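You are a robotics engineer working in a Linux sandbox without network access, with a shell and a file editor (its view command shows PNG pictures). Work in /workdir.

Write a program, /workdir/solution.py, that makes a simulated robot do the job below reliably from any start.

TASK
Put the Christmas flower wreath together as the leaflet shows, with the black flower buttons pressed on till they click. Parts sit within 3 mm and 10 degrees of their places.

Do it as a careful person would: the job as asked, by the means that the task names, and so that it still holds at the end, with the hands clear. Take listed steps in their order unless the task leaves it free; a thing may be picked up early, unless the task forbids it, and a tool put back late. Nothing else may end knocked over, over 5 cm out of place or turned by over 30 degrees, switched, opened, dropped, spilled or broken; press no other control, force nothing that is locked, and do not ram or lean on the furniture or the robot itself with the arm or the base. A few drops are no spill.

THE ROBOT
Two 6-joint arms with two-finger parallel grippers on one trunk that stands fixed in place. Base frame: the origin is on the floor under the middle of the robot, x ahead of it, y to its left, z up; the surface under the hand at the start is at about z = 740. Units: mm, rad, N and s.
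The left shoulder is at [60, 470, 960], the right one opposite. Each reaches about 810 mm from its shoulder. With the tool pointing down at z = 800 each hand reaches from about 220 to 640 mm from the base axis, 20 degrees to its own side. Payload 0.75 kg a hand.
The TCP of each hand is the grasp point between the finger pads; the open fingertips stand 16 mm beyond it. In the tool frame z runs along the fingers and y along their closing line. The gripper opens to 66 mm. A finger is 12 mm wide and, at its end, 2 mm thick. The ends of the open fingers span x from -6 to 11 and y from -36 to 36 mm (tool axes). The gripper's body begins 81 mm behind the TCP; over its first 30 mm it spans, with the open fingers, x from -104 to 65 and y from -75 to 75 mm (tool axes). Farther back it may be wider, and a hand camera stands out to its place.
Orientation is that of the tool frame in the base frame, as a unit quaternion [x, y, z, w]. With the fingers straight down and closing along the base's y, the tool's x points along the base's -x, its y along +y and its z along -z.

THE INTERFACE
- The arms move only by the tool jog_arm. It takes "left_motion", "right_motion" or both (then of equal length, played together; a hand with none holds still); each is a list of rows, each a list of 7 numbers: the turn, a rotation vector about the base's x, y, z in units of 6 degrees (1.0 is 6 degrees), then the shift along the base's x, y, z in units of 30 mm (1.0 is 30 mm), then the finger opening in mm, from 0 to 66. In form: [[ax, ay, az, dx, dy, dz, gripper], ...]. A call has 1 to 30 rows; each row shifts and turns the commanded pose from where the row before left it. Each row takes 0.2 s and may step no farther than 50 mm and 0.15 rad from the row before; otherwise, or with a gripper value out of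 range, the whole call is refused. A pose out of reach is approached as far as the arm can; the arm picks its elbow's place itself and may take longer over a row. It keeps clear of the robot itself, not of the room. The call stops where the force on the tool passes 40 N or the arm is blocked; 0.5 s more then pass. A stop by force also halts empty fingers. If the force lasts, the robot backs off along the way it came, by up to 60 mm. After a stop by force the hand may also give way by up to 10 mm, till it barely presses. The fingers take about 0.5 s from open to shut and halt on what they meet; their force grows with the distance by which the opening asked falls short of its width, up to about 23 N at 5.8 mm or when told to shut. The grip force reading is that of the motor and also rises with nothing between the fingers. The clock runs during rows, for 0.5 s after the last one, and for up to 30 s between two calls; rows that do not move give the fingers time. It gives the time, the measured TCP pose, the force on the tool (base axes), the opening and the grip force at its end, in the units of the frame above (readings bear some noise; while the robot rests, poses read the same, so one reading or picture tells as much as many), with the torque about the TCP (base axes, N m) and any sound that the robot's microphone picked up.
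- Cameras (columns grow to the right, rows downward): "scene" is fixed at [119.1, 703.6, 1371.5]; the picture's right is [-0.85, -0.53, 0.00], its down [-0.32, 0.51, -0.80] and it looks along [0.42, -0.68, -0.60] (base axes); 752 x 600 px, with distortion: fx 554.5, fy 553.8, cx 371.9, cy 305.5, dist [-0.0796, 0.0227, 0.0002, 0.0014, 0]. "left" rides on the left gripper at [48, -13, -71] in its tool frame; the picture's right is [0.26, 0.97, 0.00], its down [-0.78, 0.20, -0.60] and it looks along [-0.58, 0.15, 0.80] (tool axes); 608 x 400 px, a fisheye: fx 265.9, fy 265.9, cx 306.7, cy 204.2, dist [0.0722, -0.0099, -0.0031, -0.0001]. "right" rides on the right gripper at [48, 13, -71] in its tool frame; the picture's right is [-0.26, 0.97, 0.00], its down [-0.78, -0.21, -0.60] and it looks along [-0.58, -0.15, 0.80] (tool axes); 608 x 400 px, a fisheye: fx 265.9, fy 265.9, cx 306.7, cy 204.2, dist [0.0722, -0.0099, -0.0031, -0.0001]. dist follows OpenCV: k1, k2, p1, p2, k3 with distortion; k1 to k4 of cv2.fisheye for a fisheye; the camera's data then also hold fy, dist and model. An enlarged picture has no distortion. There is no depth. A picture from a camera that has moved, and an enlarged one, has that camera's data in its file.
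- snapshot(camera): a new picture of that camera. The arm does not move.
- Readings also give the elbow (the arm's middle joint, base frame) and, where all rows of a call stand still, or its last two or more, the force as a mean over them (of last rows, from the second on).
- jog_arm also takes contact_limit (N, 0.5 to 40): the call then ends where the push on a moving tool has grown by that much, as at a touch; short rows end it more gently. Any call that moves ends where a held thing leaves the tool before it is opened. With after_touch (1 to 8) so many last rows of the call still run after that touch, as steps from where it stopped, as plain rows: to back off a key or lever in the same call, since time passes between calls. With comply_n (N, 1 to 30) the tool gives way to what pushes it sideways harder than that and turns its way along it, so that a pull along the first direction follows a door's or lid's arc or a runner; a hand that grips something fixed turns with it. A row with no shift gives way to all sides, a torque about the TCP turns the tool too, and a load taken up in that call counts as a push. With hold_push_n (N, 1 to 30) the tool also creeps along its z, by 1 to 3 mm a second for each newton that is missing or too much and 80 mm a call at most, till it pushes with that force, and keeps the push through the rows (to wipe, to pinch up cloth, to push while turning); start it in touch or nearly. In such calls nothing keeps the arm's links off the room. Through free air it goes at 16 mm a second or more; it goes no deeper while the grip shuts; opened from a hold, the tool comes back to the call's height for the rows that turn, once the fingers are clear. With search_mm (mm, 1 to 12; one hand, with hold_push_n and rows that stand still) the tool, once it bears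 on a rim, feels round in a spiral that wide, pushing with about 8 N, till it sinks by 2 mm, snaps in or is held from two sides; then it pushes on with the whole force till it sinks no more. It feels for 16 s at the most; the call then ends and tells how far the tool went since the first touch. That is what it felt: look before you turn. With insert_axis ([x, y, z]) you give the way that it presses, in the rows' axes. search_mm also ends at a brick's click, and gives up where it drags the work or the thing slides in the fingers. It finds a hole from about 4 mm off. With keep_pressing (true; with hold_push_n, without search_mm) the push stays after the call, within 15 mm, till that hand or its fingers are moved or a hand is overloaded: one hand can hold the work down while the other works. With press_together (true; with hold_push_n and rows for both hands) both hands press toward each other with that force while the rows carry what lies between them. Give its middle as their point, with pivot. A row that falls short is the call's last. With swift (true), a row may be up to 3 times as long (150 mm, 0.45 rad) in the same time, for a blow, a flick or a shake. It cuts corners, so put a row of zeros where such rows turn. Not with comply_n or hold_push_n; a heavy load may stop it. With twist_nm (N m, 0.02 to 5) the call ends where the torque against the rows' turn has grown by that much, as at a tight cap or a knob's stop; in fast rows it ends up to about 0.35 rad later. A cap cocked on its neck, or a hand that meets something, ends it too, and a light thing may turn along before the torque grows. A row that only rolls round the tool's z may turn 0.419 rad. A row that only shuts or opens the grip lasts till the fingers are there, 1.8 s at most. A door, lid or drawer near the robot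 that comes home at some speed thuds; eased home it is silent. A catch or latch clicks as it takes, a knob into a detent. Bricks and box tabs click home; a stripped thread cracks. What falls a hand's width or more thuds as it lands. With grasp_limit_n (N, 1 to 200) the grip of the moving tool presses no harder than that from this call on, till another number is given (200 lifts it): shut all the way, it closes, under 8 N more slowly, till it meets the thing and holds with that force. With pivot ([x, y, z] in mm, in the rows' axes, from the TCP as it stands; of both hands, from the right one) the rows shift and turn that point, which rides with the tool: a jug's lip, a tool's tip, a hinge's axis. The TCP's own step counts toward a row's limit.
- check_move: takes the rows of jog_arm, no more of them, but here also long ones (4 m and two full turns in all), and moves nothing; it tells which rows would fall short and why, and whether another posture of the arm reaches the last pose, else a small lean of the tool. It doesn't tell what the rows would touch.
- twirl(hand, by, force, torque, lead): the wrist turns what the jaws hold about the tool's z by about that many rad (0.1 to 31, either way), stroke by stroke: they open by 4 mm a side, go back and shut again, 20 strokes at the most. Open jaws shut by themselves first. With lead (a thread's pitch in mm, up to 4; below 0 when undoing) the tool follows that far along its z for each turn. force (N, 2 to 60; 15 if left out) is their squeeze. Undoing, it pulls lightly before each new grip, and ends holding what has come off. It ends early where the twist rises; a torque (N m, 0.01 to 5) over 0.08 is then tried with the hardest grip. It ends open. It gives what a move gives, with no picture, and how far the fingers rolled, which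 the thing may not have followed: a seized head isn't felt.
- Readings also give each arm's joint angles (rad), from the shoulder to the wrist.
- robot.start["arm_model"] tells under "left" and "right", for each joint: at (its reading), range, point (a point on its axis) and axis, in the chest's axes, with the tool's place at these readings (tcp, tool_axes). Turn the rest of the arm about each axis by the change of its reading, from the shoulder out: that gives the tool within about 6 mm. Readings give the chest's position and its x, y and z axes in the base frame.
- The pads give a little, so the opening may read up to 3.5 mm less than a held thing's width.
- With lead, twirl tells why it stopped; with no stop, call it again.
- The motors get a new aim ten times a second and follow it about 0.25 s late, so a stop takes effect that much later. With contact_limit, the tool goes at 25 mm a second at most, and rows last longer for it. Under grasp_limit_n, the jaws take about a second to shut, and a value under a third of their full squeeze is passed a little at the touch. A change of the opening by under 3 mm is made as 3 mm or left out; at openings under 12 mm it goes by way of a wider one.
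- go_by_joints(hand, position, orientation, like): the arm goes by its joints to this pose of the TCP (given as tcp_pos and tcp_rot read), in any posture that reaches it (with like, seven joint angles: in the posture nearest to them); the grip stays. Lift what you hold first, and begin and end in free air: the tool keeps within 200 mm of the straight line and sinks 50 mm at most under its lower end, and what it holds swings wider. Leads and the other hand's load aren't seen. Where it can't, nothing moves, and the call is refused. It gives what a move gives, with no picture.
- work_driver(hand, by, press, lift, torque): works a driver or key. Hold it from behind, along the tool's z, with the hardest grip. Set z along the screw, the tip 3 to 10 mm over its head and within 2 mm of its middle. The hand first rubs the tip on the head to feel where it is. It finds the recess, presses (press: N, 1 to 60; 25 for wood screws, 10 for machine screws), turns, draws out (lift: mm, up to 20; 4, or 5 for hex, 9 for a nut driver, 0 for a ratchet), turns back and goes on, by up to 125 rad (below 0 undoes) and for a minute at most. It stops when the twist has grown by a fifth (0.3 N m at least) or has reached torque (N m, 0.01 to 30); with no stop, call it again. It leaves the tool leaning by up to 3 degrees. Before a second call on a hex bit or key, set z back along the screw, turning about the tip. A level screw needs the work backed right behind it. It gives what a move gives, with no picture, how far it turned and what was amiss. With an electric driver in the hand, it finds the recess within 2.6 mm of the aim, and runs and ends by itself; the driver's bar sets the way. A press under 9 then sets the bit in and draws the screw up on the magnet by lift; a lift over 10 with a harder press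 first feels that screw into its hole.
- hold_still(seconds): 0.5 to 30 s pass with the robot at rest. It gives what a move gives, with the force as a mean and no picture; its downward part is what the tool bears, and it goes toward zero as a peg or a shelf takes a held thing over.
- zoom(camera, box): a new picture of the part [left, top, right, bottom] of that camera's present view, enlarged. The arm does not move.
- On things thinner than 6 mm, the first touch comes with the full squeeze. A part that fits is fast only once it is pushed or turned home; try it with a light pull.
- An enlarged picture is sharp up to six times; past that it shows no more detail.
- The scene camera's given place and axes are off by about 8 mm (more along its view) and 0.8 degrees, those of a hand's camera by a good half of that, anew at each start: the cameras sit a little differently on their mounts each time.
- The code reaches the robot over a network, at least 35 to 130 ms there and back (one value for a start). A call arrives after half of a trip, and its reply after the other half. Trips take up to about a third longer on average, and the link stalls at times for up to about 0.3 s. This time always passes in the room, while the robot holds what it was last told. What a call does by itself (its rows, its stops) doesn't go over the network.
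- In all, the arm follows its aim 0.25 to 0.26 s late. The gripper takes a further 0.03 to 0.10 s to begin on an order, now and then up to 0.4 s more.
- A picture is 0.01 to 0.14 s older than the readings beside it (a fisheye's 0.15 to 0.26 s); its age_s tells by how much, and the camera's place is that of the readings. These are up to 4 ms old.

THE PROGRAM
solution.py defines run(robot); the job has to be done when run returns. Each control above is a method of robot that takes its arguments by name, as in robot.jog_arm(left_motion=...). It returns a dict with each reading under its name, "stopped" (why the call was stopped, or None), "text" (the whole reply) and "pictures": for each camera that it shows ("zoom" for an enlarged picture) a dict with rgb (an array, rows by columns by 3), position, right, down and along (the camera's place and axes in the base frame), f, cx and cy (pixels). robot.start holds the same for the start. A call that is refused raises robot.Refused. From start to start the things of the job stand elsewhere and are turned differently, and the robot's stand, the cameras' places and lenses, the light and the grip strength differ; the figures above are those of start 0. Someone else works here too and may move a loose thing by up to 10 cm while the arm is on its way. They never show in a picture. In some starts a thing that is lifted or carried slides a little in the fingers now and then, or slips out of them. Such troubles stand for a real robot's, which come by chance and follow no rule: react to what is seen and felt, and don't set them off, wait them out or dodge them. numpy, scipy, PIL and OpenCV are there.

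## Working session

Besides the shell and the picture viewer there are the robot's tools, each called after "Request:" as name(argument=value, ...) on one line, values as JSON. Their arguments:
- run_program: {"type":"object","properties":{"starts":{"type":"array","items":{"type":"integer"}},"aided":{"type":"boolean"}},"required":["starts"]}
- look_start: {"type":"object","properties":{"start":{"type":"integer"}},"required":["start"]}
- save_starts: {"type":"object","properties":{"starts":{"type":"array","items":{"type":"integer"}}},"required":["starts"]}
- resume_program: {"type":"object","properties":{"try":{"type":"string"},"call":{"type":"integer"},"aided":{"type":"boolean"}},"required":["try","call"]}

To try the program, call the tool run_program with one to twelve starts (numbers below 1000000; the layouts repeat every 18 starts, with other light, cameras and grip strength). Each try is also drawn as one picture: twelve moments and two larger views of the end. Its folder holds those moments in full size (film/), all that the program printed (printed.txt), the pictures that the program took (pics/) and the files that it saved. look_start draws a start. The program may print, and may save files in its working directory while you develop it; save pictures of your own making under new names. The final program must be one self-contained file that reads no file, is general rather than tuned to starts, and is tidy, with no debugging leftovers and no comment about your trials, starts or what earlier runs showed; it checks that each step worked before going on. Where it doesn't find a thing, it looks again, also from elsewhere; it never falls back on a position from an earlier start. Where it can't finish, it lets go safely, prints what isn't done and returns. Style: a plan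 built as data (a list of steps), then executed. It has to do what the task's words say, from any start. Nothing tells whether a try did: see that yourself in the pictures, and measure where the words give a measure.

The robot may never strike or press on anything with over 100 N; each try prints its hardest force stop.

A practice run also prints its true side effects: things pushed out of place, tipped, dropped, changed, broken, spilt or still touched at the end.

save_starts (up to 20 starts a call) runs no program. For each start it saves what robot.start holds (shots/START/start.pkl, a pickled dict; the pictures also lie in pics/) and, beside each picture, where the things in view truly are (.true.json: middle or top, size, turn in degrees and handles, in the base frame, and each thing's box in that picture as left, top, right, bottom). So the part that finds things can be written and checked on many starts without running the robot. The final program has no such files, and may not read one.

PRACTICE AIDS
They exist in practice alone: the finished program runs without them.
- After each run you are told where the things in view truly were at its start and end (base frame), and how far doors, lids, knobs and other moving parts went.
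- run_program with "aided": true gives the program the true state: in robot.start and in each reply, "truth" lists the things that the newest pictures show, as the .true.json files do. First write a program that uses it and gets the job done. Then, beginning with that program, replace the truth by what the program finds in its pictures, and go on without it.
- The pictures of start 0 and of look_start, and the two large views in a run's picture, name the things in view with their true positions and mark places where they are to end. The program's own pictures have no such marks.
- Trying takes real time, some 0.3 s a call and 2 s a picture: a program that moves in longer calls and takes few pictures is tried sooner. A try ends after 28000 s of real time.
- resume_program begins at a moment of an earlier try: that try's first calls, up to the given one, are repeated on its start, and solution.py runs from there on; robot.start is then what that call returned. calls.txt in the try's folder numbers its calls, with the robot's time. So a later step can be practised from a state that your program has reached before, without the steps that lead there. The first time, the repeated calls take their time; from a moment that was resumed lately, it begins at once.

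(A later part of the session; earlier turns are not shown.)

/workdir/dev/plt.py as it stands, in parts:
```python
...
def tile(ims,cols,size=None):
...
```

View /workdir/pics/m0.png

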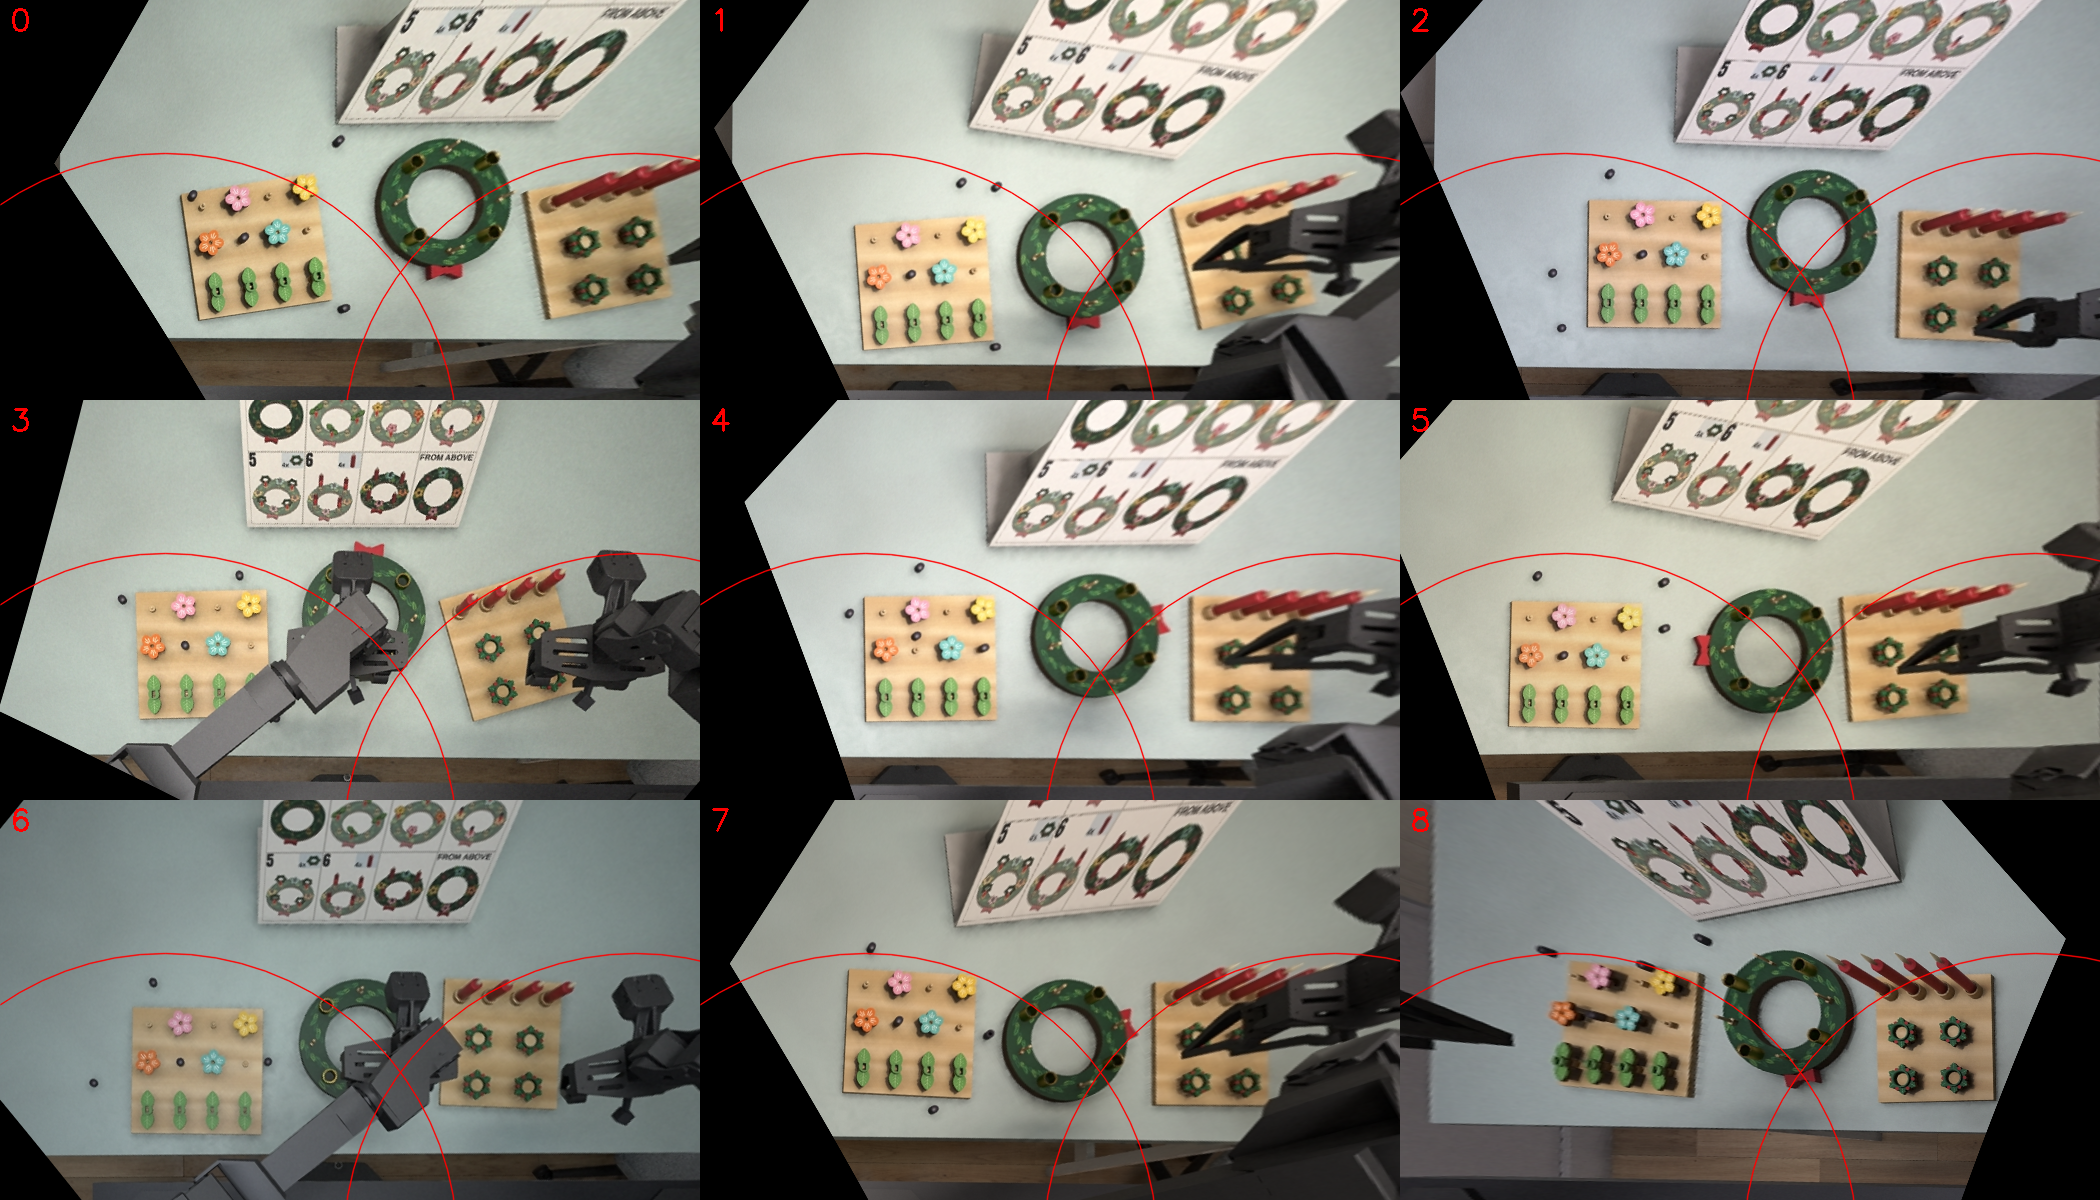

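View /workdir/pics/m1.png

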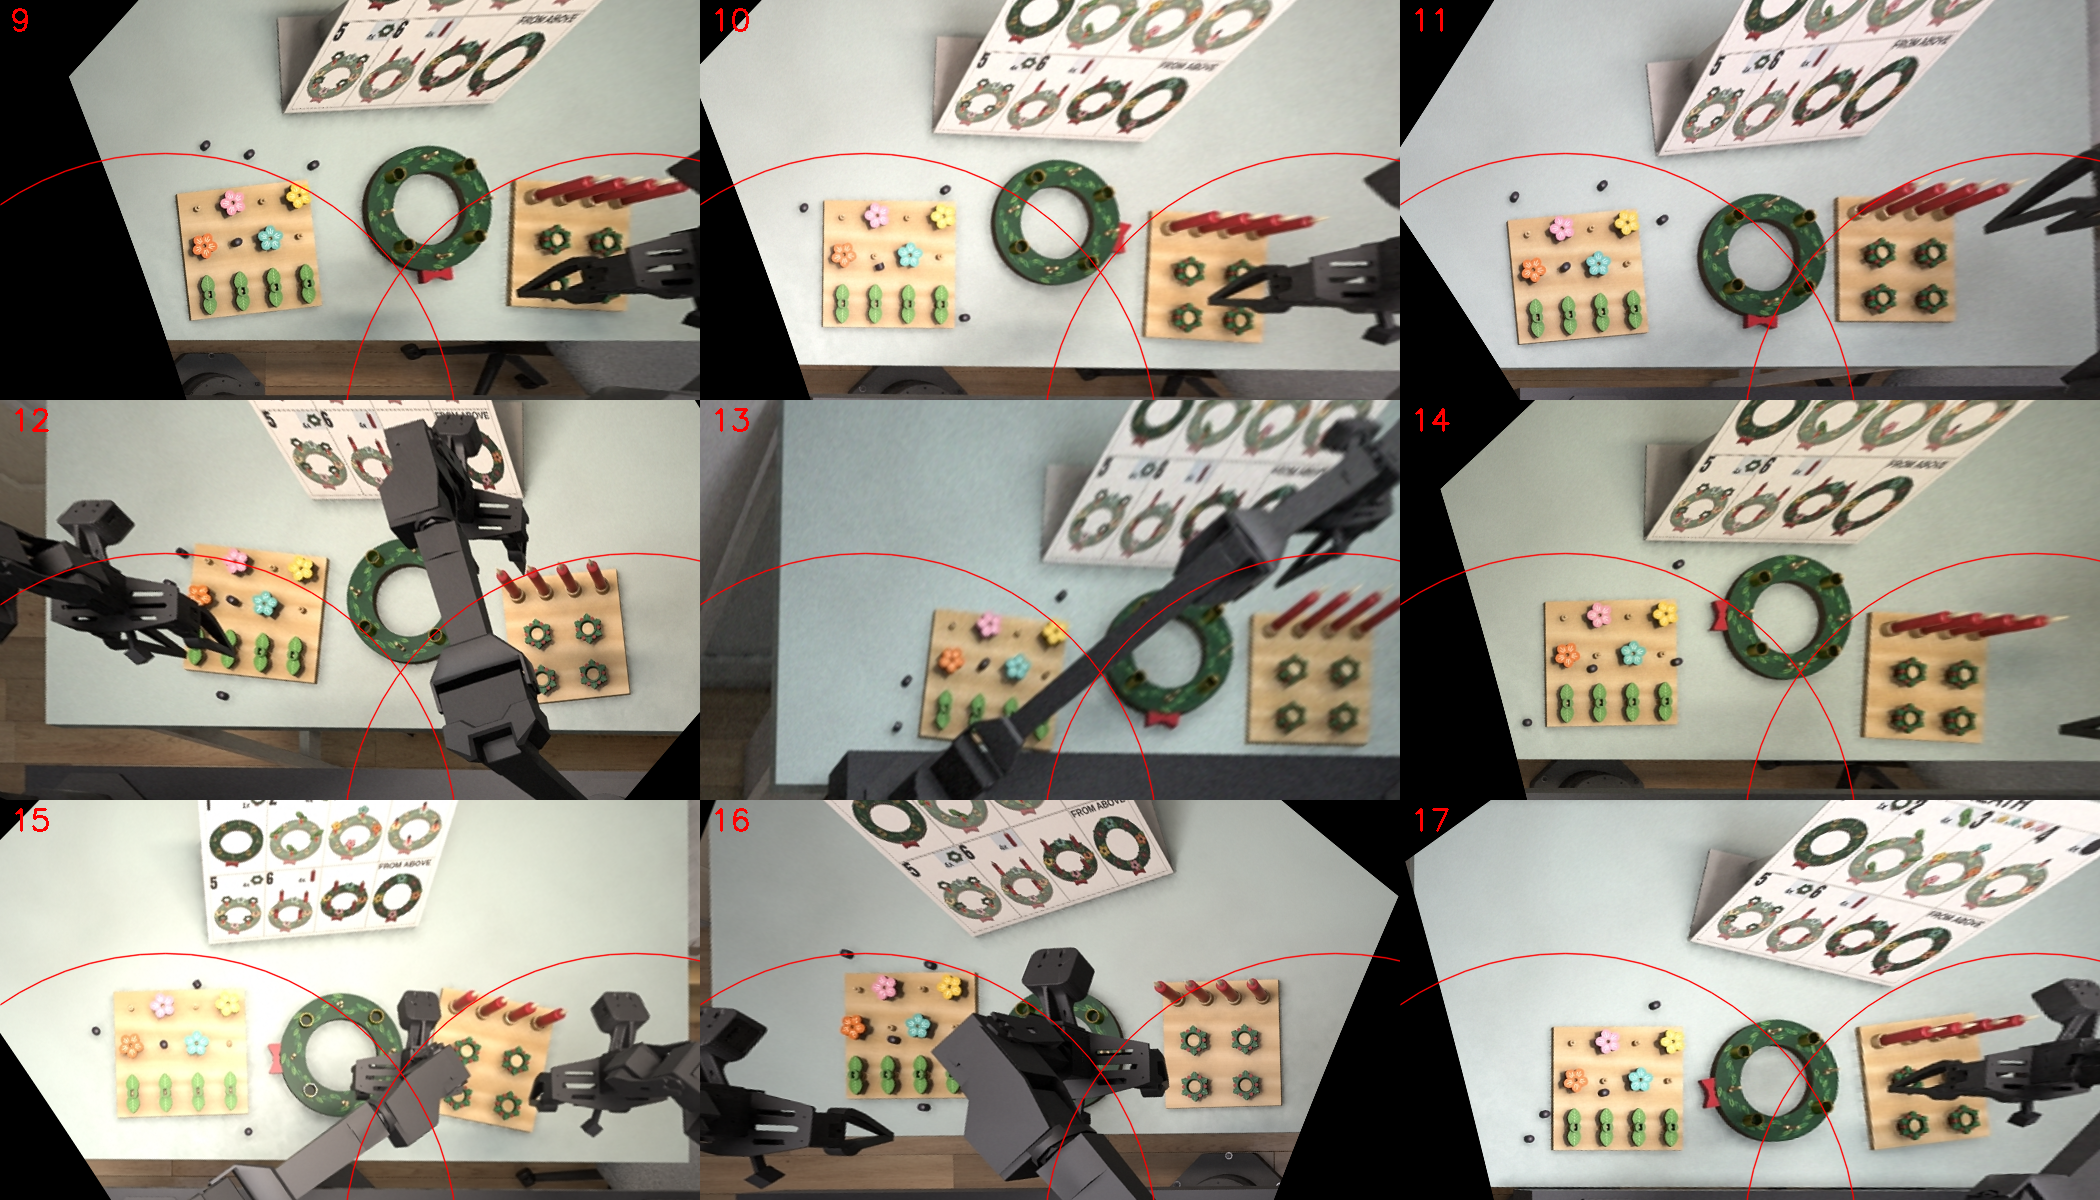

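Request:
run_program(starts=[0,1,2,3,4,5,6,7,8,9,10,11], aided=true)

```text
start 0: the program ran to its end; ended at 5 s after 7 calls; force stops 0; side effects: none; picture: runs/005_start0/film.png
truly, at the start (base frame, mm): wreath ring middle [527.0, -50.0, 759.0], turned -88.0 degrees; wooden leaf pair middle [363.0, 386.0, 760.0], turned -171.0 degrees; pink wooden flower middle [541.0, 350.0, 760.0], turned 99.0 degrees; holly collar middle [369.0, -314.0, 761.0], turned 131.0 degrees; red battery candle middle [535.0, -248.0, 794.0], turned 101.0 degrees; wooden leaf pair middle [373.0, 323.0, 760.0], turned -171.0 degrees; orange wooden flower middle [455.0, 402.0, 760.0], turned 124.0 degrees; holly collar middle [388.0, -412.0, 761.0], turned 131.0 degrees; red battery candle middle [545.0, -303.0, 794.0], turned 101.0 degrees; wooden leaf pair middle [383.0, 260.0, 760.0], turned -171.0 degrees; teal wooden flower middle [475.0, 275.0, 760.0], turned 149.0 degrees; holly collar middle [458.0, -297.0, 761.0], turned 131.0 degrees; red battery candle middle [556.0, -358.0, 794.0], turned 101.0 degrees; wooden leaf pair middle [393.0, 196.0, 760.0], turned -171.0 degrees; yellow wooden flower middle [559.0, 222.0, 760.0], turned 174.0 degrees; holly collar middle [476.0, -395.0, 761.0], turned 131.0 degrees
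truly, at the end (base frame, mm): wreath ring middle [527.0, -50.0, 759.0], turned -88.0 degrees; wooden leaf pair middle [363.0, 386.0, 760.0], turned -171.0 degrees; pink wooden flower middle [541.0, 350.0, 760.0], turned 99.0 degrees; holly collar middle [369.0, -314.0, 761.0], turned 131.0 degrees; red battery candle middle [535.0, -248.0, 794.0], turned 101.0 degrees; wooden leaf pair middle [373.0, 323.0, 760.0], turned -171.0 degrees; orange wooden flower middle [455.0, 402.0, 760.0], turned 124.0 degrees; holly collar middle [388.0, -412.0, 761.0], turned 131.0 degrees; red battery candle middle [545.0, -303.0, 794.0], turned 101.0 degrees; wooden leaf pair middle [383.0, 260.0, 760.0], turned -171.0 degrees; teal wooden flower middle [475.0, 275.0, 760.0], turned 149.0 degrees; holly collar middle [458.0, -297.0, 761.0], turned 131.0 degrees; red battery candle middle [556.0, -358.0, 794.0], turned 101.0 degrees; wooden leaf pair middle [393.0, 196.0, 760.0], turned -171.0 degrees; yellow wooden flower middle [559.0, 222.0, 760.0], turned 174.0 degrees; holly collar middle [476.0, -395.0, 761.0], turned 131.0 degrees
left t 2.6 cmd [ 260.  330. 1060.] err [ 3.9 -2.9  6.3] rot [-0.2  0.3  0.1] F [8.2, -7.3, 4.2] gap 66.0 None
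right t 4.6 cmd [ 260. -330. 1060.] err [4.8 1.6 2.8] rot [ 0.  -0.2  0.2] F [8.6, 4.4, 4.8] gap 66.0 None
[560. 419. 750.]
[332. 118. 750.]
[663. 132. 750.]

start 1: the program ran to its end; ended at 5 s after 5 calls; force stops 0; side effects: none; picture: runs/005_start1/film.png
truly, at the start (base frame, mm): wreath ring middle [434.0, 46.0, 759.0], turned -87.0 degrees; wooden leaf pair middle [305.0, 444.0, 760.0], turned -176.0 degrees; pink wooden flower middle [480.0, 395.0, 760.0], turned 94.0 degrees; holly collar middle [355.0, -251.0, 761.0], turned 133.0 degrees; red battery candle middle [517.0, -177.0, 794.0], turned 103.0 degrees; wooden leaf pair middle [310.0, 380.0, 760.0], turned -176.0 degrees; orange wooden flower middle [398.0, 453.0, 760.0], turned 119.0 degrees; holly collar middle [379.0, -349.0, 761.0], turned 133.0 degrees; red battery candle middle [531.0, -232.0, 794.0], turned 103.0 degrees; wooden leaf pair middle [315.0, 317.0, 760.0], turned -176.0 degrees; teal wooden flower middle [408.0, 325.0, 760.0], turned 144.0 degrees; holly collar middle [443.0, -230.0, 761.0], turned 133.0 degrees; red battery candle middle [544.0, -286.0, 794.0], turned 103.0 degrees; wooden leaf pair middle [320.0, 253.0, 760.0], turned -176.0 degrees; yellow wooden flower middle [488.0, 266.0, 760.0], turned 169.0 degrees; holly collar middle [466.0, -328.0, 761.0], turned 133.0 degrees
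truly, at the end (base frame, mm): wreath ring middle [434.0, 46.0, 759.0], turned -87.0 degrees; wooden leaf pair middle [305.0, 444.0, 760.0], turned -176.0 degrees; pink wooden flower middle [480.0, 395.0, 760.0], turned 94.0 degrees; holly collar middle [355.0, -251.0, 761.0], turned 133.0 degrees; red battery candle middle [517.0, -177.0, 794.0], turned 103.0 degrees; wooden leaf pair middle [310.0, 380.0, 760.0], turned -176.0 degrees; orange wooden flower middle [398.0, 453.0, 760.0], turned 119.0 degrees; holly collar middle [379.0, -349.0, 761.0], turned 133.0 degrees; red battery candle middle [531.0, -232.0, 794.0], turned 103.0 degrees; wooden leaf pair middle [315.0, 317.0, 760.0], turned -176.0 degrees; teal wooden flower middle [408.0, 325.0, 760.0], turned 144.0 degrees; holly collar middle [443.0, -230.0, 761.0], turned 133.0 degrees; red battery candle middle [544.0, -286.0, 794.0], turned 103.0 degrees; wooden leaf pair middle [320.0, 253.0, 760.0], turned -176.0 degrees; yellow wooden flower middle [488.0, 266.0, 760.0], turned 169.0 degrees; holly collar middle [466.0, -328.0, 761.0], turned 133.0 degrees
left t 2.7 cmd [ 260.  330. 1060.] err [ 2.4 -2.   5.9] rot [-0.3  0.2  0. ] F [7.6, -7.2, 5.0] gap 66.1 None
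right t 4.3 cmd [ 260. -330. 1060.] err [5.  2.1 2.3] rot [0. 0. 0.] F [7.6, 5.5, 4.4] gap 66.1 None
[254. 217. 750.]

start 2: the program ran to its end; ended at 5 s after 7 calls; force stops 0; side effects: none; picture: runs/005_start2/film.png
truly, at the start (base frame, mm): wreath ring middle [488.0, -1.0, 759.0], turned -93.0 degrees; wooden leaf pair middle [355.0, 399.0, 760.0], turned -180.0 degrees; pink wooden flower middle [525.0, 337.0, 760.0], turned 90.0 degrees; holly collar middle [335.0, -240.0, 761.0], turned 119.0 degrees; red battery candle middle [510.0, -210.0, 794.0], turned 89.0 degrees; wooden leaf pair middle [355.0, 335.0, 760.0], turned -180.0 degrees; orange wooden flower middle [448.0, 400.0, 760.0], turned 115.0 degrees; holly collar middle [332.0, -340.0, 761.0], turned 119.0 degrees; red battery candle middle [509.0, -266.0, 794.0], turned 89.0 degrees; wooden leaf pair middle [355.0, 271.0, 760.0], turned -180.0 degrees; teal wooden flower middle [448.0, 272.0, 760.0], turned 140.0 degrees; holly collar middle [425.0, -242.0, 761.0], turned 119.0 degrees; red battery candle middle [508.0, -322.0, 794.0], turned 89.0 degrees; wooden leaf pair middle [355.0, 207.0, 760.0], turned -180.0 degrees; yellow wooden flower middle [523.0, 207.0, 760.0], turned 165.0 degrees; holly collar middle [422.0, -342.0, 761.0], turned 119.0 degrees
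truly, at the end (base frame, mm): wreath ring middle [488.0, -1.0, 759.0], turned -93.0 degrees; wooden leaf pair middle [355.0, 399.0, 760.0], turned -180.0 degrees; pink wooden flower middle [525.0, 337.0, 760.0], turned 90.0 degrees; holly collar middle [335.0, -240.0, 761.0], turned 119.0 degrees; red battery candle middle [510.0, -210.0, 794.0], turned 89.0 degrees; wooden leaf pair middle [355.0, 335.0, 760.0], turned -180.0 degrees; orange wooden flower middle [448.0, 400.0, 760.0], turned 115.0 degrees; holly collar middle [332.0, -340.0, 761.0], turned 119.0 degrees; red battery candle middle [509.0, -266.0, 794.0], turned 89.0 degrees; wooden leaf pair middle [355.0, 271.0, 760.0], turned -180.0 degrees; teal wooden flower middle [448.0, 272.0, 760.0], turned 140.0 degrees; holly collar middle [425.0, -242.0, 761.0], turned 119.0 degrees; red battery candle middle [508.0, -322.0, 794.0], turned 89.0 degrees; wooden leaf pair middle [355.0, 207.0, 760.0], turned -180.0 degrees; yellow wooden flower middle [523.0, 207.0, 760.0], turned 165.0 degrees; holly collar middle [422.0, -342.0, 761.0], turned 119.0 degrees
left t 2.6 cmd [ 260.  330. 1060.] err [ 3.3 -2.4  5.5] rot [-0.5  0.2  0. ] F [7.3, -6.5, 4.1] gap 65.9 None
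right t 4.2 cmd [ 260. -330. 1060.] err [ 5.5  0.2 -0.3] rot [ 0.  -0.2  0. ] F [8.4, 3.0, 2.9] gap 65.9 None
[600. 387. 750.]
[403. 498. 750.]
[294. 480. 750.]

start 3: the program ran to its end; ended at 5 s after 10 calls; force stops 0; side effects: none; picture: runs/005_start3/film.png
truly, at the start (base frame, mm): wreath ring middle [518.0, 57.0, 759.0], turned 86.0 degrees; wooden leaf pair middle [347.0, 469.0, 760.0], turned -178.0 degrees; pink wooden flower middle [519.0, 412.0, 760.0], turned 92.0 degrees; holly collar middle [359.0, -216.0, 761.0], turned 137.0 degrees; red battery candle middle [517.0, -133.0, 794.0], turned 107.0 degrees; wooden leaf pair middle [349.0, 405.0, 760.0], turned -178.0 degrees; orange wooden flower middle [440.0, 474.0, 760.0], turned 117.0 degrees; holly collar middle [388.0, -312.0, 761.0], turned 137.0 degrees; red battery candle middle [533.0, -187.0, 794.0], turned 107.0 degrees; wooden leaf pair middle [351.0, 341.0, 760.0], turned -178.0 degrees; teal wooden flower middle [444.0, 345.0, 760.0], turned 142.0 degrees; holly collar middle [445.0, -190.0, 761.0], turned 137.0 degrees; red battery candle middle [549.0, -240.0, 794.0], turned 107.0 degrees; wooden leaf pair middle [353.0, 277.0, 760.0], turned -178.0 degrees; yellow wooden flower middle [521.0, 283.0, 760.0], turned 167.0 degrees; holly collar middle [474.0, -286.0, 761.0], turned 137.0 degrees
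truly, at the end (base frame, mm): wreath ring middle [518.0, 57.0, 759.0], turned 86.0 degrees; wooden leaf pair middle [347.0, 469.0, 760.0], turned -178.0 degrees; pink wooden flower middle [519.0, 412.0, 760.0], turned 92.0 degrees; holly collar middle [359.0, -216.0, 761.0], turned 137.0 degrees; red battery candle middle [517.0, -133.0, 794.0], turned 107.0 degrees; wooden leaf pair middle [349.0, 405.0, 760.0], turned -178.0 degrees; orange wooden flower middle [440.0, 474.0, 760.0], turned 117.0 degrees; holly collar middle [388.0, -312.0, 761.0], turned 137.0 degrees; red battery candle middle [533.0, -187.0, 794.0], turned 107.0 degrees; wooden leaf pair middle [351.0, 341.0, 760.0], turned -178.0 degrees; teal wooden flower middle [444.0, 345.0, 760.0], turned 142.0 degrees; holly collar middle [445.0, -190.0, 761.0], turned 137.0 degrees; red battery candle middle [549.0, -240.0, 794.0], turned 107.0 degrees; wooden leaf pair middle [353.0, 277.0, 760.0], turned -178.0 degrees; yellow wooden flower middle [521.0, 283.0, 760.0], turned 167.0 degrees; holly collar middle [474.0, -286.0, 761.0], turned 137.0 degrees
left t 2.0 cmd [ 260.  330. 1060.] err [ 2.3 -3.5  3.8] rot [-0.2 -0.3 -0.2] F [7.2, -6.3, 3.4] gap 65.9 None
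right t 4.0 cmd [ 260. -330. 1060.] err [2.7 2.4 2.1] rot [-0.1  0.1 -0.1] F [7.9, 7.1, 4.6] gap 65.9 None
[386. 422. 750.]
[354. 397. 750.]
[325. 363. 750.]
[350. 443. 750.]
[600. 322. 750.]
[313. 249. 750.]

start 4: the program ran to its end; ended at 5 s after 6 calls; force stops 0; side effects: none; picture: runs/005_start4/film.png
truly, at the start (base frame, mm): wreath ring middle [475.0, 12.0, 759.0], turned 15.0 degrees; wooden leaf pair middle [346.0, 442.0, 760.0], turned -179.0 degrees; pink wooden flower middle [517.0, 383.0, 760.0], turned 91.0 degrees; holly collar middle [345.0, -240.0, 761.0], turned 120.0 degrees; red battery candle middle [520.0, -206.0, 794.0], turned 90.0 degrees; wooden leaf pair middle [347.0, 378.0, 760.0], turned -179.0 degrees; orange wooden flower middle [439.0, 446.0, 760.0], turned 116.0 degrees; holly collar middle [345.0, -340.0, 761.0], turned 120.0 degrees; red battery candle middle [520.0, -262.0, 794.0], turned 90.0 degrees; wooden leaf pair middle [348.0, 314.0, 760.0], turned -179.0 degrees; teal wooden flower middle [441.0, 317.0, 760.0], turned 141.0 degrees; holly collar middle [435.0, -240.0, 761.0], turned 120.0 degrees; red battery candle middle [520.0, -318.0, 794.0], turned 90.0 degrees; wooden leaf pair middle [349.0, 250.0, 760.0], turned -179.0 degrees; yellow wooden flower middle [517.0, 254.0, 760.0], turned 166.0 degrees; holly collar middle [435.0, -340.0, 761.0], turned 120.0 degrees
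truly, at the end (base frame, mm): wreath ring middle [475.0, 12.0, 759.0], turned 15.0 degrees; wooden leaf pair middle [346.0, 442.0, 760.0], turned -179.0 degrees; pink wooden flower middle [517.0, 383.0, 760.0], turned 91.0 degrees; holly collar middle [345.0, -240.0, 761.0], turned 120.0 degrees; red battery candle middle [520.0, -206.0, 794.0], turned 90.0 degrees; wooden leaf pair middle [347.0, 378.0, 760.0], turned -179.0 degrees; orange wooden flower middle [439.0, 446.0, 760.0], turned 116.0 degrees; holly collar middle [345.0, -340.0, 761.0], turned 120.0 degrees; red battery candle middle [520.0, -262.0, 794.0], turned 90.0 degrees; wooden leaf pair middle [348.0, 314.0, 760.0], turned -179.0 degrees; teal wooden flower middle [441.0, 317.0, 760.0], turned 141.0 degrees; holly collar middle [435.0, -240.0, 761.0], turned 120.0 degrees; red battery candle middle [520.0, -318.0, 794.0], turned 90.0 degrees; wooden leaf pair middle [349.0, 250.0, 760.0], turned -179.0 degrees; yellow wooden flower middle [517.0, 254.0, 760.0], turned 166.0 degrees; holly collar middle [435.0, -340.0, 761.0], turned 120.0 degrees
left t 2.8 cmd [ 260.  330. 1060.] err [ 2.4 -2.9  7.7] rot [-0.5  0.1  0. ] F [7.3, -5.8, 3.7] gap 66.0 None
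right t 4.6 cmd [ 260. -330. 1060.] err [4.4 1.8 2.8] rot [ 0.   0.1 -0.2] F [8.6, 5.0, 3.5] gap 66.0 None
[613. 367. 750.]
[521. 506. 750.]

start 5: the program ran to its end; ended at 4 s after 4 calls; force stops 0; side effects: none; picture: runs/005_start5/film.png
truly, at the start (base frame, mm): wreath ring middle [427.0, 84.0, 759.0], turned 178.0 degrees; wooden leaf pair middle [329.0, 554.0, 760.0], turned 178.0 degrees; pink wooden flower middle [497.0, 486.0, 760.0], turned 88.0 degrees; holly collar middle [329.0, -155.0, 761.0], turned 124.0 degrees; red battery candle middle [501.0, -110.0, 794.0], turned 94.0 degrees; wooden leaf pair middle [327.0, 490.0, 760.0], turned 178.0 degrees; orange wooden flower middle [423.0, 552.0, 760.0], turned 113.0 degrees; holly collar middle [336.0, -255.0, 761.0], turned 124.0 degrees; red battery candle middle [505.0, -165.0, 794.0], turned 94.0 degrees; wooden leaf pair middle [325.0, 426.0, 760.0], turned 178.0 degrees; teal wooden flower middle [418.0, 424.0, 760.0], turned 138.0 degrees; holly collar middle [419.0, -149.0, 761.0], turned 124.0 degrees; red battery candle middle [509.0, -221.0, 794.0], turned 94.0 degrees; wooden leaf pair middle [323.0, 362.0, 760.0], turned 178.0 degrees; yellow wooden flower middle [491.0, 357.0, 760.0], turned 163.0 degrees; holly collar middle [426.0, -249.0, 761.0], turned 124.0 degrees
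truly, at the end (base frame, mm): wreath ring middle [427.0, 84.0, 759.0], turned 178.0 degrees; wooden leaf pair middle [329.0, 554.0, 760.0], turned 178.0 degrees; pink wooden flower middle [497.0, 486.0, 760.0], turned 88.0 degrees; holly collar middle [329.0, -155.0, 761.0], turned 124.0 degrees; red battery candle middle [501.0, -110.0, 794.0], turned 94.0 degrees; wooden leaf pair middle [327.0, 490.0, 760.0], turned 178.0 degrees; orange wooden flower middle [423.0, 552.0, 760.0], turned 113.0 degrees; holly collar middle [336.0, -255.0, 761.0], turned 124.0 degrees; red battery candle middle [505.0, -165.0, 794.0], turned 94.0 degrees; wooden leaf pair middle [325.0, 426.0, 760.0], turned 178.0 degrees; teal wooden flower middle [418.0, 424.0, 760.0], turned 138.0 degrees; holly collar middle [419.0, -149.0, 761.0], turned 124.0 degrees; red battery candle middle [509.0, -221.0, 794.0], turned 94.0 degrees; wooden leaf pair middle [323.0, 362.0, 760.0], turned 178.0 degrees; yellow wooden flower middle [491.0, 357.0, 760.0], turned 163.0 degrees; holly collar middle [426.0, -249.0, 761.0], turned 124.0 degrees
left t 2.4 cmd [ 260.  330. 1060.] err [ 3.6 -2.4  3.4] rot [-0.2  0.2  0.1] F [8.7, -7.2, 3.9] gap 66.0 None
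right t 3.9 cmd [ 260. -330. 1060.] err [1.6 4.7 1.3] rot [-0.1  0.   0.1] F [8.4, 6.8, 4.4] gap 66.0 None

start 6: the program ran to its end; ended at 5 s after 10 calls; force stops 0; side effects: none; picture: runs/005_start6/film.png
truly, at the start (base frame, mm): wreath ring middle [441.0, 91.0, 759.0], turned -88.0 degrees; wooden leaf pair middle [318.0, 514.0, 760.0], turned 179.0 degrees; pink wooden flower middle [487.0, 448.0, 760.0], turned 89.0 degrees; holly collar middle [363.0, -131.0, 761.0], turned 118.0 degrees; red battery candle middle [540.0, -105.0, 794.0], turned 88.0 degrees; wooden leaf pair middle [317.0, 450.0, 760.0], turned 179.0 degrees; orange wooden flower middle [411.0, 514.0, 760.0], turned 114.0 degrees; holly collar middle [359.0, -231.0, 761.0], turned 118.0 degrees; red battery candle middle [537.0, -161.0, 794.0], turned 88.0 degrees; wooden leaf pair middle [316.0, 386.0, 760.0], turned 179.0 degrees; teal wooden flower middle [408.0, 385.0, 760.0], turned 139.0 degrees; holly collar middle [453.0, -135.0, 761.0], turned 118.0 degrees; red battery candle middle [535.0, -217.0, 794.0], turned 88.0 degrees; wooden leaf pair middle [315.0, 322.0, 760.0], turned 179.0 degrees; yellow wooden flower middle [483.0, 319.0, 760.0], turned 164.0 degrees; holly collar middle [449.0, -235.0, 761.0], turned 118.0 degrees
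truly, at the end (base frame, mm): wreath ring middle [441.0, 91.0, 759.0], turned -88.0 degrees; wooden leaf pair middle [318.0, 514.0, 760.0], turned 179.0 degrees; pink wooden flower middle [487.0, 448.0, 760.0], turned 89.0 degrees; holly collar middle [363.0, -131.0, 761.0], turned 118.0 degrees; red battery candle middle [540.0, -105.0, 794.0], turned 88.0 degrees; wooden leaf pair middle [317.0, 450.0, 760.0], turned 179.0 degrees; orange wooden flower middle [411.0, 514.0, 760.0], turned 114.0 degrees; holly collar middle [359.0, -231.0, 761.0], turned 118.0 degrees; red battery candle middle [537.0, -161.0, 794.0], turned 88.0 degrees; wooden leaf pair middle [316.0, 386.0, 760.0], turned 179.0 degrees; teal wooden flower middle [408.0, 385.0, 760.0], turned 139.0 degrees; holly collar middle [453.0, -135.0, 761.0], turned 118.0 degrees; red battery candle middle [535.0, -217.0, 794.0], turned 88.0 degrees; wooden leaf pair middle [315.0, 322.0, 760.0], turned 179.0 degrees; yellow wooden flower middle [483.0, 319.0, 760.0], turned 164.0 degrees; holly collar middle [449.0, -235.0, 761.0], turned 118.0 degrees
left t 2.2 cmd [ 260.  330. 1060.] err [ 3.  -4.2  3.1] rot [ 0.1  0.3 -0.1] F [7.8, -6.5, 2.8] gap 65.9 None
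right t 4.0 cmd [ 260. -330. 1060.] err [2.4 4.9 3.1] rot [ 0.3  0.  -0.1] F [7.8, 7.0, 5.1] gap 65.9 None
[361. 343. 750.]
[409. 320. 750.]
[322. 373. 750.]
[507. 330. 750.]
[279. 395. 750.]
[328. 242. 750.]

start 7: the program ran to its end; ended at 5 s after 7 calls; force stops 0; side effects: none; picture: runs/005_start7/film.png
truly, at the start (base frame, mm): wreath ring middle [479.0, 58.0, 759.0], turned 16.0 degrees; wooden leaf pair middle [412.0, 479.0, 760.0], turned 178.0 degrees; pink wooden flower middle [579.0, 411.0, 760.0], turned 88.0 degrees; holly collar middle [391.0, -186.0, 761.0], turned 120.0 degrees; red battery candle middle [566.0, -150.0, 794.0], turned 90.0 degrees; wooden leaf pair middle [409.0, 415.0, 760.0], turned 178.0 degrees; orange wooden flower middle [505.0, 477.0, 760.0], turned 113.0 degrees; holly collar middle [392.0, -286.0, 761.0], turned 120.0 degrees; red battery candle middle [566.0, -206.0, 794.0], turned 90.0 degrees; wooden leaf pair middle [407.0, 351.0, 760.0], turned 178.0 degrees; teal wooden flower middle [500.0, 349.0, 760.0], turned 138.0 degrees; holly collar middle [481.0, -185.0, 761.0], turned 120.0 degrees; red battery candle middle [567.0, -262.0, 794.0], turned 90.0 degrees; wooden leaf pair middle [405.0, 287.0, 760.0], turned 178.0 degrees; yellow wooden flower middle [573.0, 282.0, 760.0], turned 163.0 degrees; holly collar middle [482.0, -285.0, 761.0], turned 120.0 degrees
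truly, at the end (base frame, mm): wreath ring middle [479.0, 58.0, 759.0], turned 16.0 degrees; wooden leaf pair middle [412.0, 479.0, 760.0], turned 178.0 degrees; pink wooden flower middle [579.0, 411.0, 760.0], turned 88.0 degrees; holly collar middle [391.0, -186.0, 761.0], turned 120.0 degrees; red battery candle middle [566.0, -150.0, 794.0], turned 90.0 degrees; wooden leaf pair middle [409.0, 415.0, 760.0], turned 178.0 degrees; orange wooden flower middle [505.0, 477.0, 760.0], turned 113.0 degrees; holly collar middle [392.0, -286.0, 761.0], turned 120.0 degrees; red battery candle middle [566.0, -206.0, 794.0], turned 90.0 degrees; wooden leaf pair middle [407.0, 351.0, 760.0], turned 178.0 degrees; teal wooden flower middle [500.0, 349.0, 760.0], turned 138.0 degrees; holly collar middle [481.0, -185.0, 761.0], turned 120.0 degrees; red battery candle middle [567.0, -262.0, 794.0], turned 90.0 degrees; wooden leaf pair middle [405.0, 287.0, 760.0], turned 178.0 degrees; yellow wooden flower middle [573.0, 282.0, 760.0], turned 163.0 degrees; holly collar middle [482.0, -285.0, 761.0], turned 120.0 degrees
left t 2.4 cmd [ 260.  330. 1060.] err [ 5.5 -4.6  4.2] rot [-0.3  0.   0.1] F [8.0, -6.7, 3.6] gap 65.9 None
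right t 4.2 cmd [ 260. -330. 1060.] err [2.7 3.6 3.5] rot [ 0.1 -0.1 -0.1] F [7.4, 6.9, 3.9] gap 65.9 None
[478. 227. 750.]
[330. 338. 750.]
[651. 462. 750.]

start 8: the program ran to its end; ended at 6 s after 10 calls; force stops 0; side effects: none; picture: runs/005_start8/film.png
truly, at the start (base frame, mm): wreath ring middle [497.0, 39.0, 759.0], turned -77.0 degrees; wooden leaf pair middle [402.0, 467.0, 760.0], turned 176.0 degrees; pink wooden flower middle [567.0, 392.0, 760.0], turned 86.0 degrees; holly collar middle [378.0, -203.0, 761.0], turned 122.0 degrees; red battery candle middle [552.0, -161.0, 794.0], turned 92.0 degrees; wooden leaf pair middle [397.0, 403.0, 760.0], turned 176.0 degrees; orange wooden flower middle [495.0, 461.0, 760.0], turned 111.0 degrees; holly collar middle [382.0, -302.0, 761.0], turned 122.0 degrees; red battery candle middle [554.0, -217.0, 794.0], turned 92.0 degrees; wooden leaf pair middle [392.0, 339.0, 760.0], turned 176.0 degrees; teal wooden flower middle [485.0, 333.0, 760.0], turned 136.0 degrees; holly collar middle [468.0, -199.0, 761.0], turned 122.0 degrees; red battery candle middle [556.0, -273.0, 794.0], turned 92.0 degrees; wooden leaf pair middle [388.0, 276.0, 760.0], turned 176.0 degrees; yellow wooden flower middle [556.0, 263.0, 760.0], turned 161.0 degrees; holly collar middle [472.0, -299.0, 761.0], turned 122.0 degrees
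truly, at the end (base frame, mm): wreath ring middle [497.0, 39.0, 759.0], turned -77.0 degrees; wooden leaf pair middle [402.0, 467.0, 760.0], turned 176.0 degrees; pink wooden flower middle [567.0, 392.0, 760.0], turned 86.0 degrees; holly collar middle [378.0, -203.0, 761.0], turned 122.0 degrees; red battery candle middle [552.0, -161.0, 794.0], turned 92.0 degrees; wooden leaf pair middle [397.0, 403.0, 760.0], turned 176.0 degrees; orange wooden flower middle [495.0, 461.0, 760.0], turned 111.0 degrees; holly collar middle [382.0, -302.0, 761.0], turned 122.0 degrees; red battery candle middle [554.0, -217.0, 794.0], turned 92.0 degrees; wooden leaf pair middle [392.0, 339.0, 760.0], turned 176.0 degrees; teal wooden flower middle [485.0, 333.0, 760.0], turned 136.0 degrees; holly collar middle [468.0, -199.0, 761.0], turned 122.0 degrees; red battery candle middle [556.0, -273.0, 794.0], turned 92.0 degrees; wooden leaf pair middle [388.0, 276.0, 760.0], turned 176.0 degrees; yellow wooden flower middle [556.0, 263.0, 760.0], turned 161.0 degrees; holly collar middle [472.0, -299.0, 761.0], turned 122.0 degrees
left t 2.6 cmd [ 260.  330. 1060.] err [ 3.3 -4.2  6.1] rot [-0.3  0.   0. ] F [7.0, -6.7, 5.8] gap 65.9 None
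right t 4.5 cmd [ 260. -330. 1060.] err [2.9 2.  1. ] rot [ 0.   0.1 -0.2] F [8.6, 7.8, 4.5] gap 65.9 None
[517. 405. 750.]
[616. 295. 750.]
[501. 536. 750.]
[643. 491. 750.]
[665. 181. 750.]
[503. 636. 750.]

start 9: the program ran to its end; ended at 5 s after 7 calls; force stops 0; side effects: none; picture: runs/005_start9/film.png
truly, at the start (base frame, mm): wreath ring middle [528.0, -56.0, 759.0], turned -83.0 degrees; wooden leaf pair middle [367.0, 381.0, 760.0], turned -173.0 degrees; pink wooden flower middle [543.0, 339.0, 760.0], turned 97.0 degrees; holly collar middle [386.0, -290.0, 761.0], turned 117.0 degrees; red battery candle middle [562.0, -263.0, 794.0], turned 87.0 degrees; wooden leaf pair middle [374.0, 318.0, 760.0], turned -173.0 degrees; orange wooden flower middle [460.0, 393.0, 760.0], turned 122.0 degrees; holly collar middle [381.0, -389.0, 761.0], turned 117.0 degrees; red battery candle middle [559.0, -319.0, 794.0], turned 87.0 degrees; wooden leaf pair middle [382.0, 254.0, 760.0], turned -173.0 degrees; teal wooden flower middle [474.0, 266.0, 760.0], turned 147.0 degrees; holly collar middle [475.0, -294.0, 761.0], turned 117.0 degrees; red battery candle middle [557.0, -375.0, 794.0], turned 87.0 degrees; wooden leaf pair middle [389.0, 191.0, 760.0], turned -173.0 degrees; yellow wooden flower middle [556.0, 210.0, 760.0], turned 172.0 degrees; holly collar middle [471.0, -393.0, 761.0], turned 117.0 degrees
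truly, at the end (base frame, mm): wreath ring middle [528.0, -56.0, 759.0], turned -83.0 degrees; wooden leaf pair middle [367.0, 381.0, 760.0], turned -173.0 degrees; pink wooden flower middle [543.0, 339.0, 760.0], turned 97.0 degrees; holly collar middle [386.0, -290.0, 761.0], turned 117.0 degrees; red battery candle middle [562.0, -263.0, 794.0], turned 87.0 degrees; wooden leaf pair middle [374.0, 318.0, 760.0], turned -173.0 degrees; orange wooden flower middle [460.0, 393.0, 760.0], turned 122.0 degrees; holly collar middle [381.0, -389.0, 761.0], turned 117.0 degrees; red battery candle middle [559.0, -319.0, 794.0], turned 87.0 degrees; wooden leaf pair middle [382.0, 254.0, 760.0], turned -173.0 degrees; teal wooden flower middle [474.0, 266.0, 760.0], turned 147.0 degrees; holly collar middle [475.0, -294.0, 761.0], turned 117.0 degrees; red battery candle middle [557.0, -375.0, 794.0], turned 87.0 degrees; wooden leaf pair middle [389.0, 191.0, 760.0], turned -173.0 degrees; yellow wooden flower middle [556.0, 210.0, 760.0], turned 172.0 degrees; holly collar middle [471.0, -393.0, 761.0], turned 117.0 degrees
left t 2.8 cmd [ 260.  330. 1060.] err [ 3.2 -3.3  6.1] rot [-0.5  0.2  0.2] F [8.8, -6.8, 4.3] gap 66.1 None
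right t 4.3 cmd [ 260. -330. 1060.] err [ 4.7  0.8 -0.7] rot [-0.1  0.2  0. ] F [7.9, 4.5, 4.4] gap 66.1 None
[640. 307. 750.]
[657. 394. 750.]
[395. -34. 750.]

start 10: the program ran to its end; ended at 5 s after 7 calls; force stops 0; side effects: none; picture: runs/005_start10/film.png
truly, at the start (base frame, mm): wreath ring middle [512.0, 94.0, 759.0], turned -12.0 degrees; wooden leaf pair middle [350.0, 526.0, 760.0], turned -180.0 degrees; pink wooden flower middle [520.0, 464.0, 760.0], turned 90.0 degrees; holly collar middle [329.0, -144.0, 761.0], turned 118.0 degrees; red battery candle middle [506.0, -118.0, 794.0], turned 88.0 degrees; wooden leaf pair middle [350.0, 462.0, 760.0], turned -180.0 degrees; orange wooden flower middle [443.0, 527.0, 760.0], turned 115.0 degrees; holly collar middle [325.0, -244.0, 761.0], turned 118.0 degrees; red battery candle middle [503.0, -174.0, 794.0], turned 88.0 degrees; wooden leaf pair middle [350.0, 398.0, 760.0], turned -180.0 degrees; teal wooden flower middle [443.0, 399.0, 760.0], turned 140.0 degrees; holly collar middle [419.0, -148.0, 761.0], turned 118.0 degrees; red battery candle middle [501.0, -230.0, 794.0], turned 88.0 degrees; wooden leaf pair middle [350.0, 334.0, 760.0], turned -180.0 degrees; yellow wooden flower middle [518.0, 334.0, 760.0], turned 165.0 degrees; holly collar middle [415.0, -248.0, 761.0], turned 118.0 degrees
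truly, at the end (base frame, mm): wreath ring middle [512.0, 94.0, 759.0], turned -12.0 degrees; wooden leaf pair middle [350.0, 526.0, 760.0], turned -180.0 degrees; pink wooden flower middle [520.0, 464.0, 760.0], turned 90.0 degrees; holly collar middle [329.0, -144.0, 761.0], turned 118.0 degrees; red battery candle middle [506.0, -118.0, 794.0], turned 88.0 degrees; wooden leaf pair middle [350.0, 462.0, 760.0], turned -180.0 degrees; orange wooden flower middle [443.0, 527.0, 760.0], turned 115.0 degrees; holly collar middle [325.0, -244.0, 761.0], turned 118.0 degrees; red battery candle middle [503.0, -174.0, 794.0], turned 88.0 degrees; wooden leaf pair middle [350.0, 398.0, 760.0], turned -180.0 degrees; teal wooden flower middle [443.0, 399.0, 760.0], turned 140.0 degrees; holly collar middle [419.0, -148.0, 761.0], turned 118.0 degrees; red battery candle middle [501.0, -230.0, 794.0], turned 88.0 degrees; wooden leaf pair middle [350.0, 334.0, 760.0], turned -180.0 degrees; yellow wooden flower middle [518.0, 334.0, 760.0], turned 165.0 degrees; holly collar middle [415.0, -248.0, 761.0], turned 118.0 degrees
left t 2.2 cmd [ 260.  330. 1060.] err [ 4.7 -2.6  5.1] rot [-0.3 -0.2  0. ] F [6.3, -6.6, 4.0] gap 66.1 None
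right t 4.2 cmd [ 260. -330. 1060.] err [0.4 2.9 3.3] rot [ 0.1 -0.1 -0.1] F [7.5, 5.7, 4.0] gap 66.1 None
[570. 314. 750.]
[313. 273. 750.]
[534. 596. 750.]

start 11: the program ran to its end; ended at 5 s after 8 calls; force stops 0; side effects: none; picture: runs/005_start11/film.png
truly, at the start (base frame, mm): wreath ring middle [438.0, 83.0, 759.0], turned -92.0 degrees; wooden leaf pair middle [324.0, 537.0, 760.0], turned -175.0 degrees; pink wooden flower middle [498.0, 489.0, 760.0], turned 95.0 degrees; holly collar middle [359.0, -138.0, 761.0], turned 119.0 degrees; red battery candle middle [534.0, -106.0, 794.0], turned 89.0 degrees; wooden leaf pair middle [329.0, 473.0, 760.0], turned -175.0 degrees; orange wooden flower middle [416.0, 546.0, 760.0], turned 120.0 degrees; holly collar middle [358.0, -238.0, 761.0], turned 119.0 degrees; red battery candle middle [534.0, -162.0, 794.0], turned 89.0 degrees; wooden leaf pair middle [334.0, 409.0, 760.0], turned -175.0 degrees; teal wooden flower middle [427.0, 418.0, 760.0], turned 145.0 degrees; holly collar middle [449.0, -139.0, 761.0], turned 119.0 degrees; red battery candle middle [533.0, -218.0, 794.0], turned 89.0 degrees; wooden leaf pair middle [340.0, 345.0, 760.0], turned -175.0 degrees; yellow wooden flower middle [508.0, 360.0, 760.0], turned 170.0 degrees; holly collar middle [448.0, -239.0, 761.0], turned 119.0 degrees
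truly, at the end (base frame, mm): wreath ring middle [438.0, 83.0, 759.0], turned -92.0 degrees; wooden leaf pair middle [324.0, 537.0, 760.0], turned -175.0 degrees; pink wooden flower middle [498.0, 489.0, 760.0], turned 95.0 degrees; holly collar middle [359.0, -138.0, 761.0], turned 119.0 degrees; red battery candle middle [534.0, -106.0, 794.0], turned 89.0 degrees; wooden leaf pair middle [329.0, 473.0, 760.0], turned -175.0 degrees; orange wooden flower middle [416.0, 546.0, 760.0], turned 120.0 degrees; holly collar middle [358.0, -238.0, 761.0], turned 119.0 degrees; red battery candle middle [534.0, -162.0, 794.0], turned 89.0 degrees; wooden leaf pair middle [334.0, 409.0, 760.0], turned -175.0 degrees; teal wooden flower middle [427.0, 418.0, 760.0], turned 145.0 degrees; holly collar middle [449.0, -139.0, 761.0], turned 119.0 degrees; red battery candle middle [533.0, -218.0, 794.0], turned 89.0 degrees; wooden leaf pair middle [340.0, 345.0, 760.0], turned -175.0 degrees; yellow wooden flower middle [508.0, 360.0, 760.0], turned 170.0 degrees; holly collar middle [448.0, -239.0, 761.0], turned 119.0 degrees
left t 2.2 cmd [ 260.  330. 1060.] err [ 2.3 -1.5  3.1] rot [-0.3 -0.1  0.1] F [7.3, -5.8, 3.5] gap 66.0 None
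right t 4.2 cmd [ 260. -330. 1060.] err [2.2 3.6 1.9] rot [ 0.2  0.3 -0.1] F [7.2, 6.4, 3.2] gap 66.0 None
[575. 401. 750.]
[508. 283. 750.]
[553. 575. 750.]
[306. 116. 750.]
```

```bash
cd /workdir; cat > /tmp/d.py <<'EOF'
import sys,pickle,cv2,numpy as np,glob
sys.path.insert(0,'/workdir/dev'); import plt
A=[];B=[]
for s in range(12):
    for e in pickle.load(open(f'runs/005_start{s}/log.pkl','rb')):
        if e[0]!='pic' or e[2].endswith('_full'): continue
        im=e[3]['rgb'][:,:,::-1].copy()
        if e[2]=='leaflet': cv2.putText(im,str(s),(5,45),0,1.5,(0,0,255),3); A.append(im)
        else:
            im=cv2.resize(im[100:500,176:576],(200,200),interpolation=cv2.INTER_AREA); cv2.putText(im,f'{s} {e[2]}',(5,15),0,0.5,(0,0,255),1); B.append(im)
cv2.imwrite('pics/s0.png',plt.tile(A,4,480));cv2.imwrite('pics/s1.png',plt.tile(B,8))
EOF
python3 /tmp/d.py
```

```text
(no output)
```

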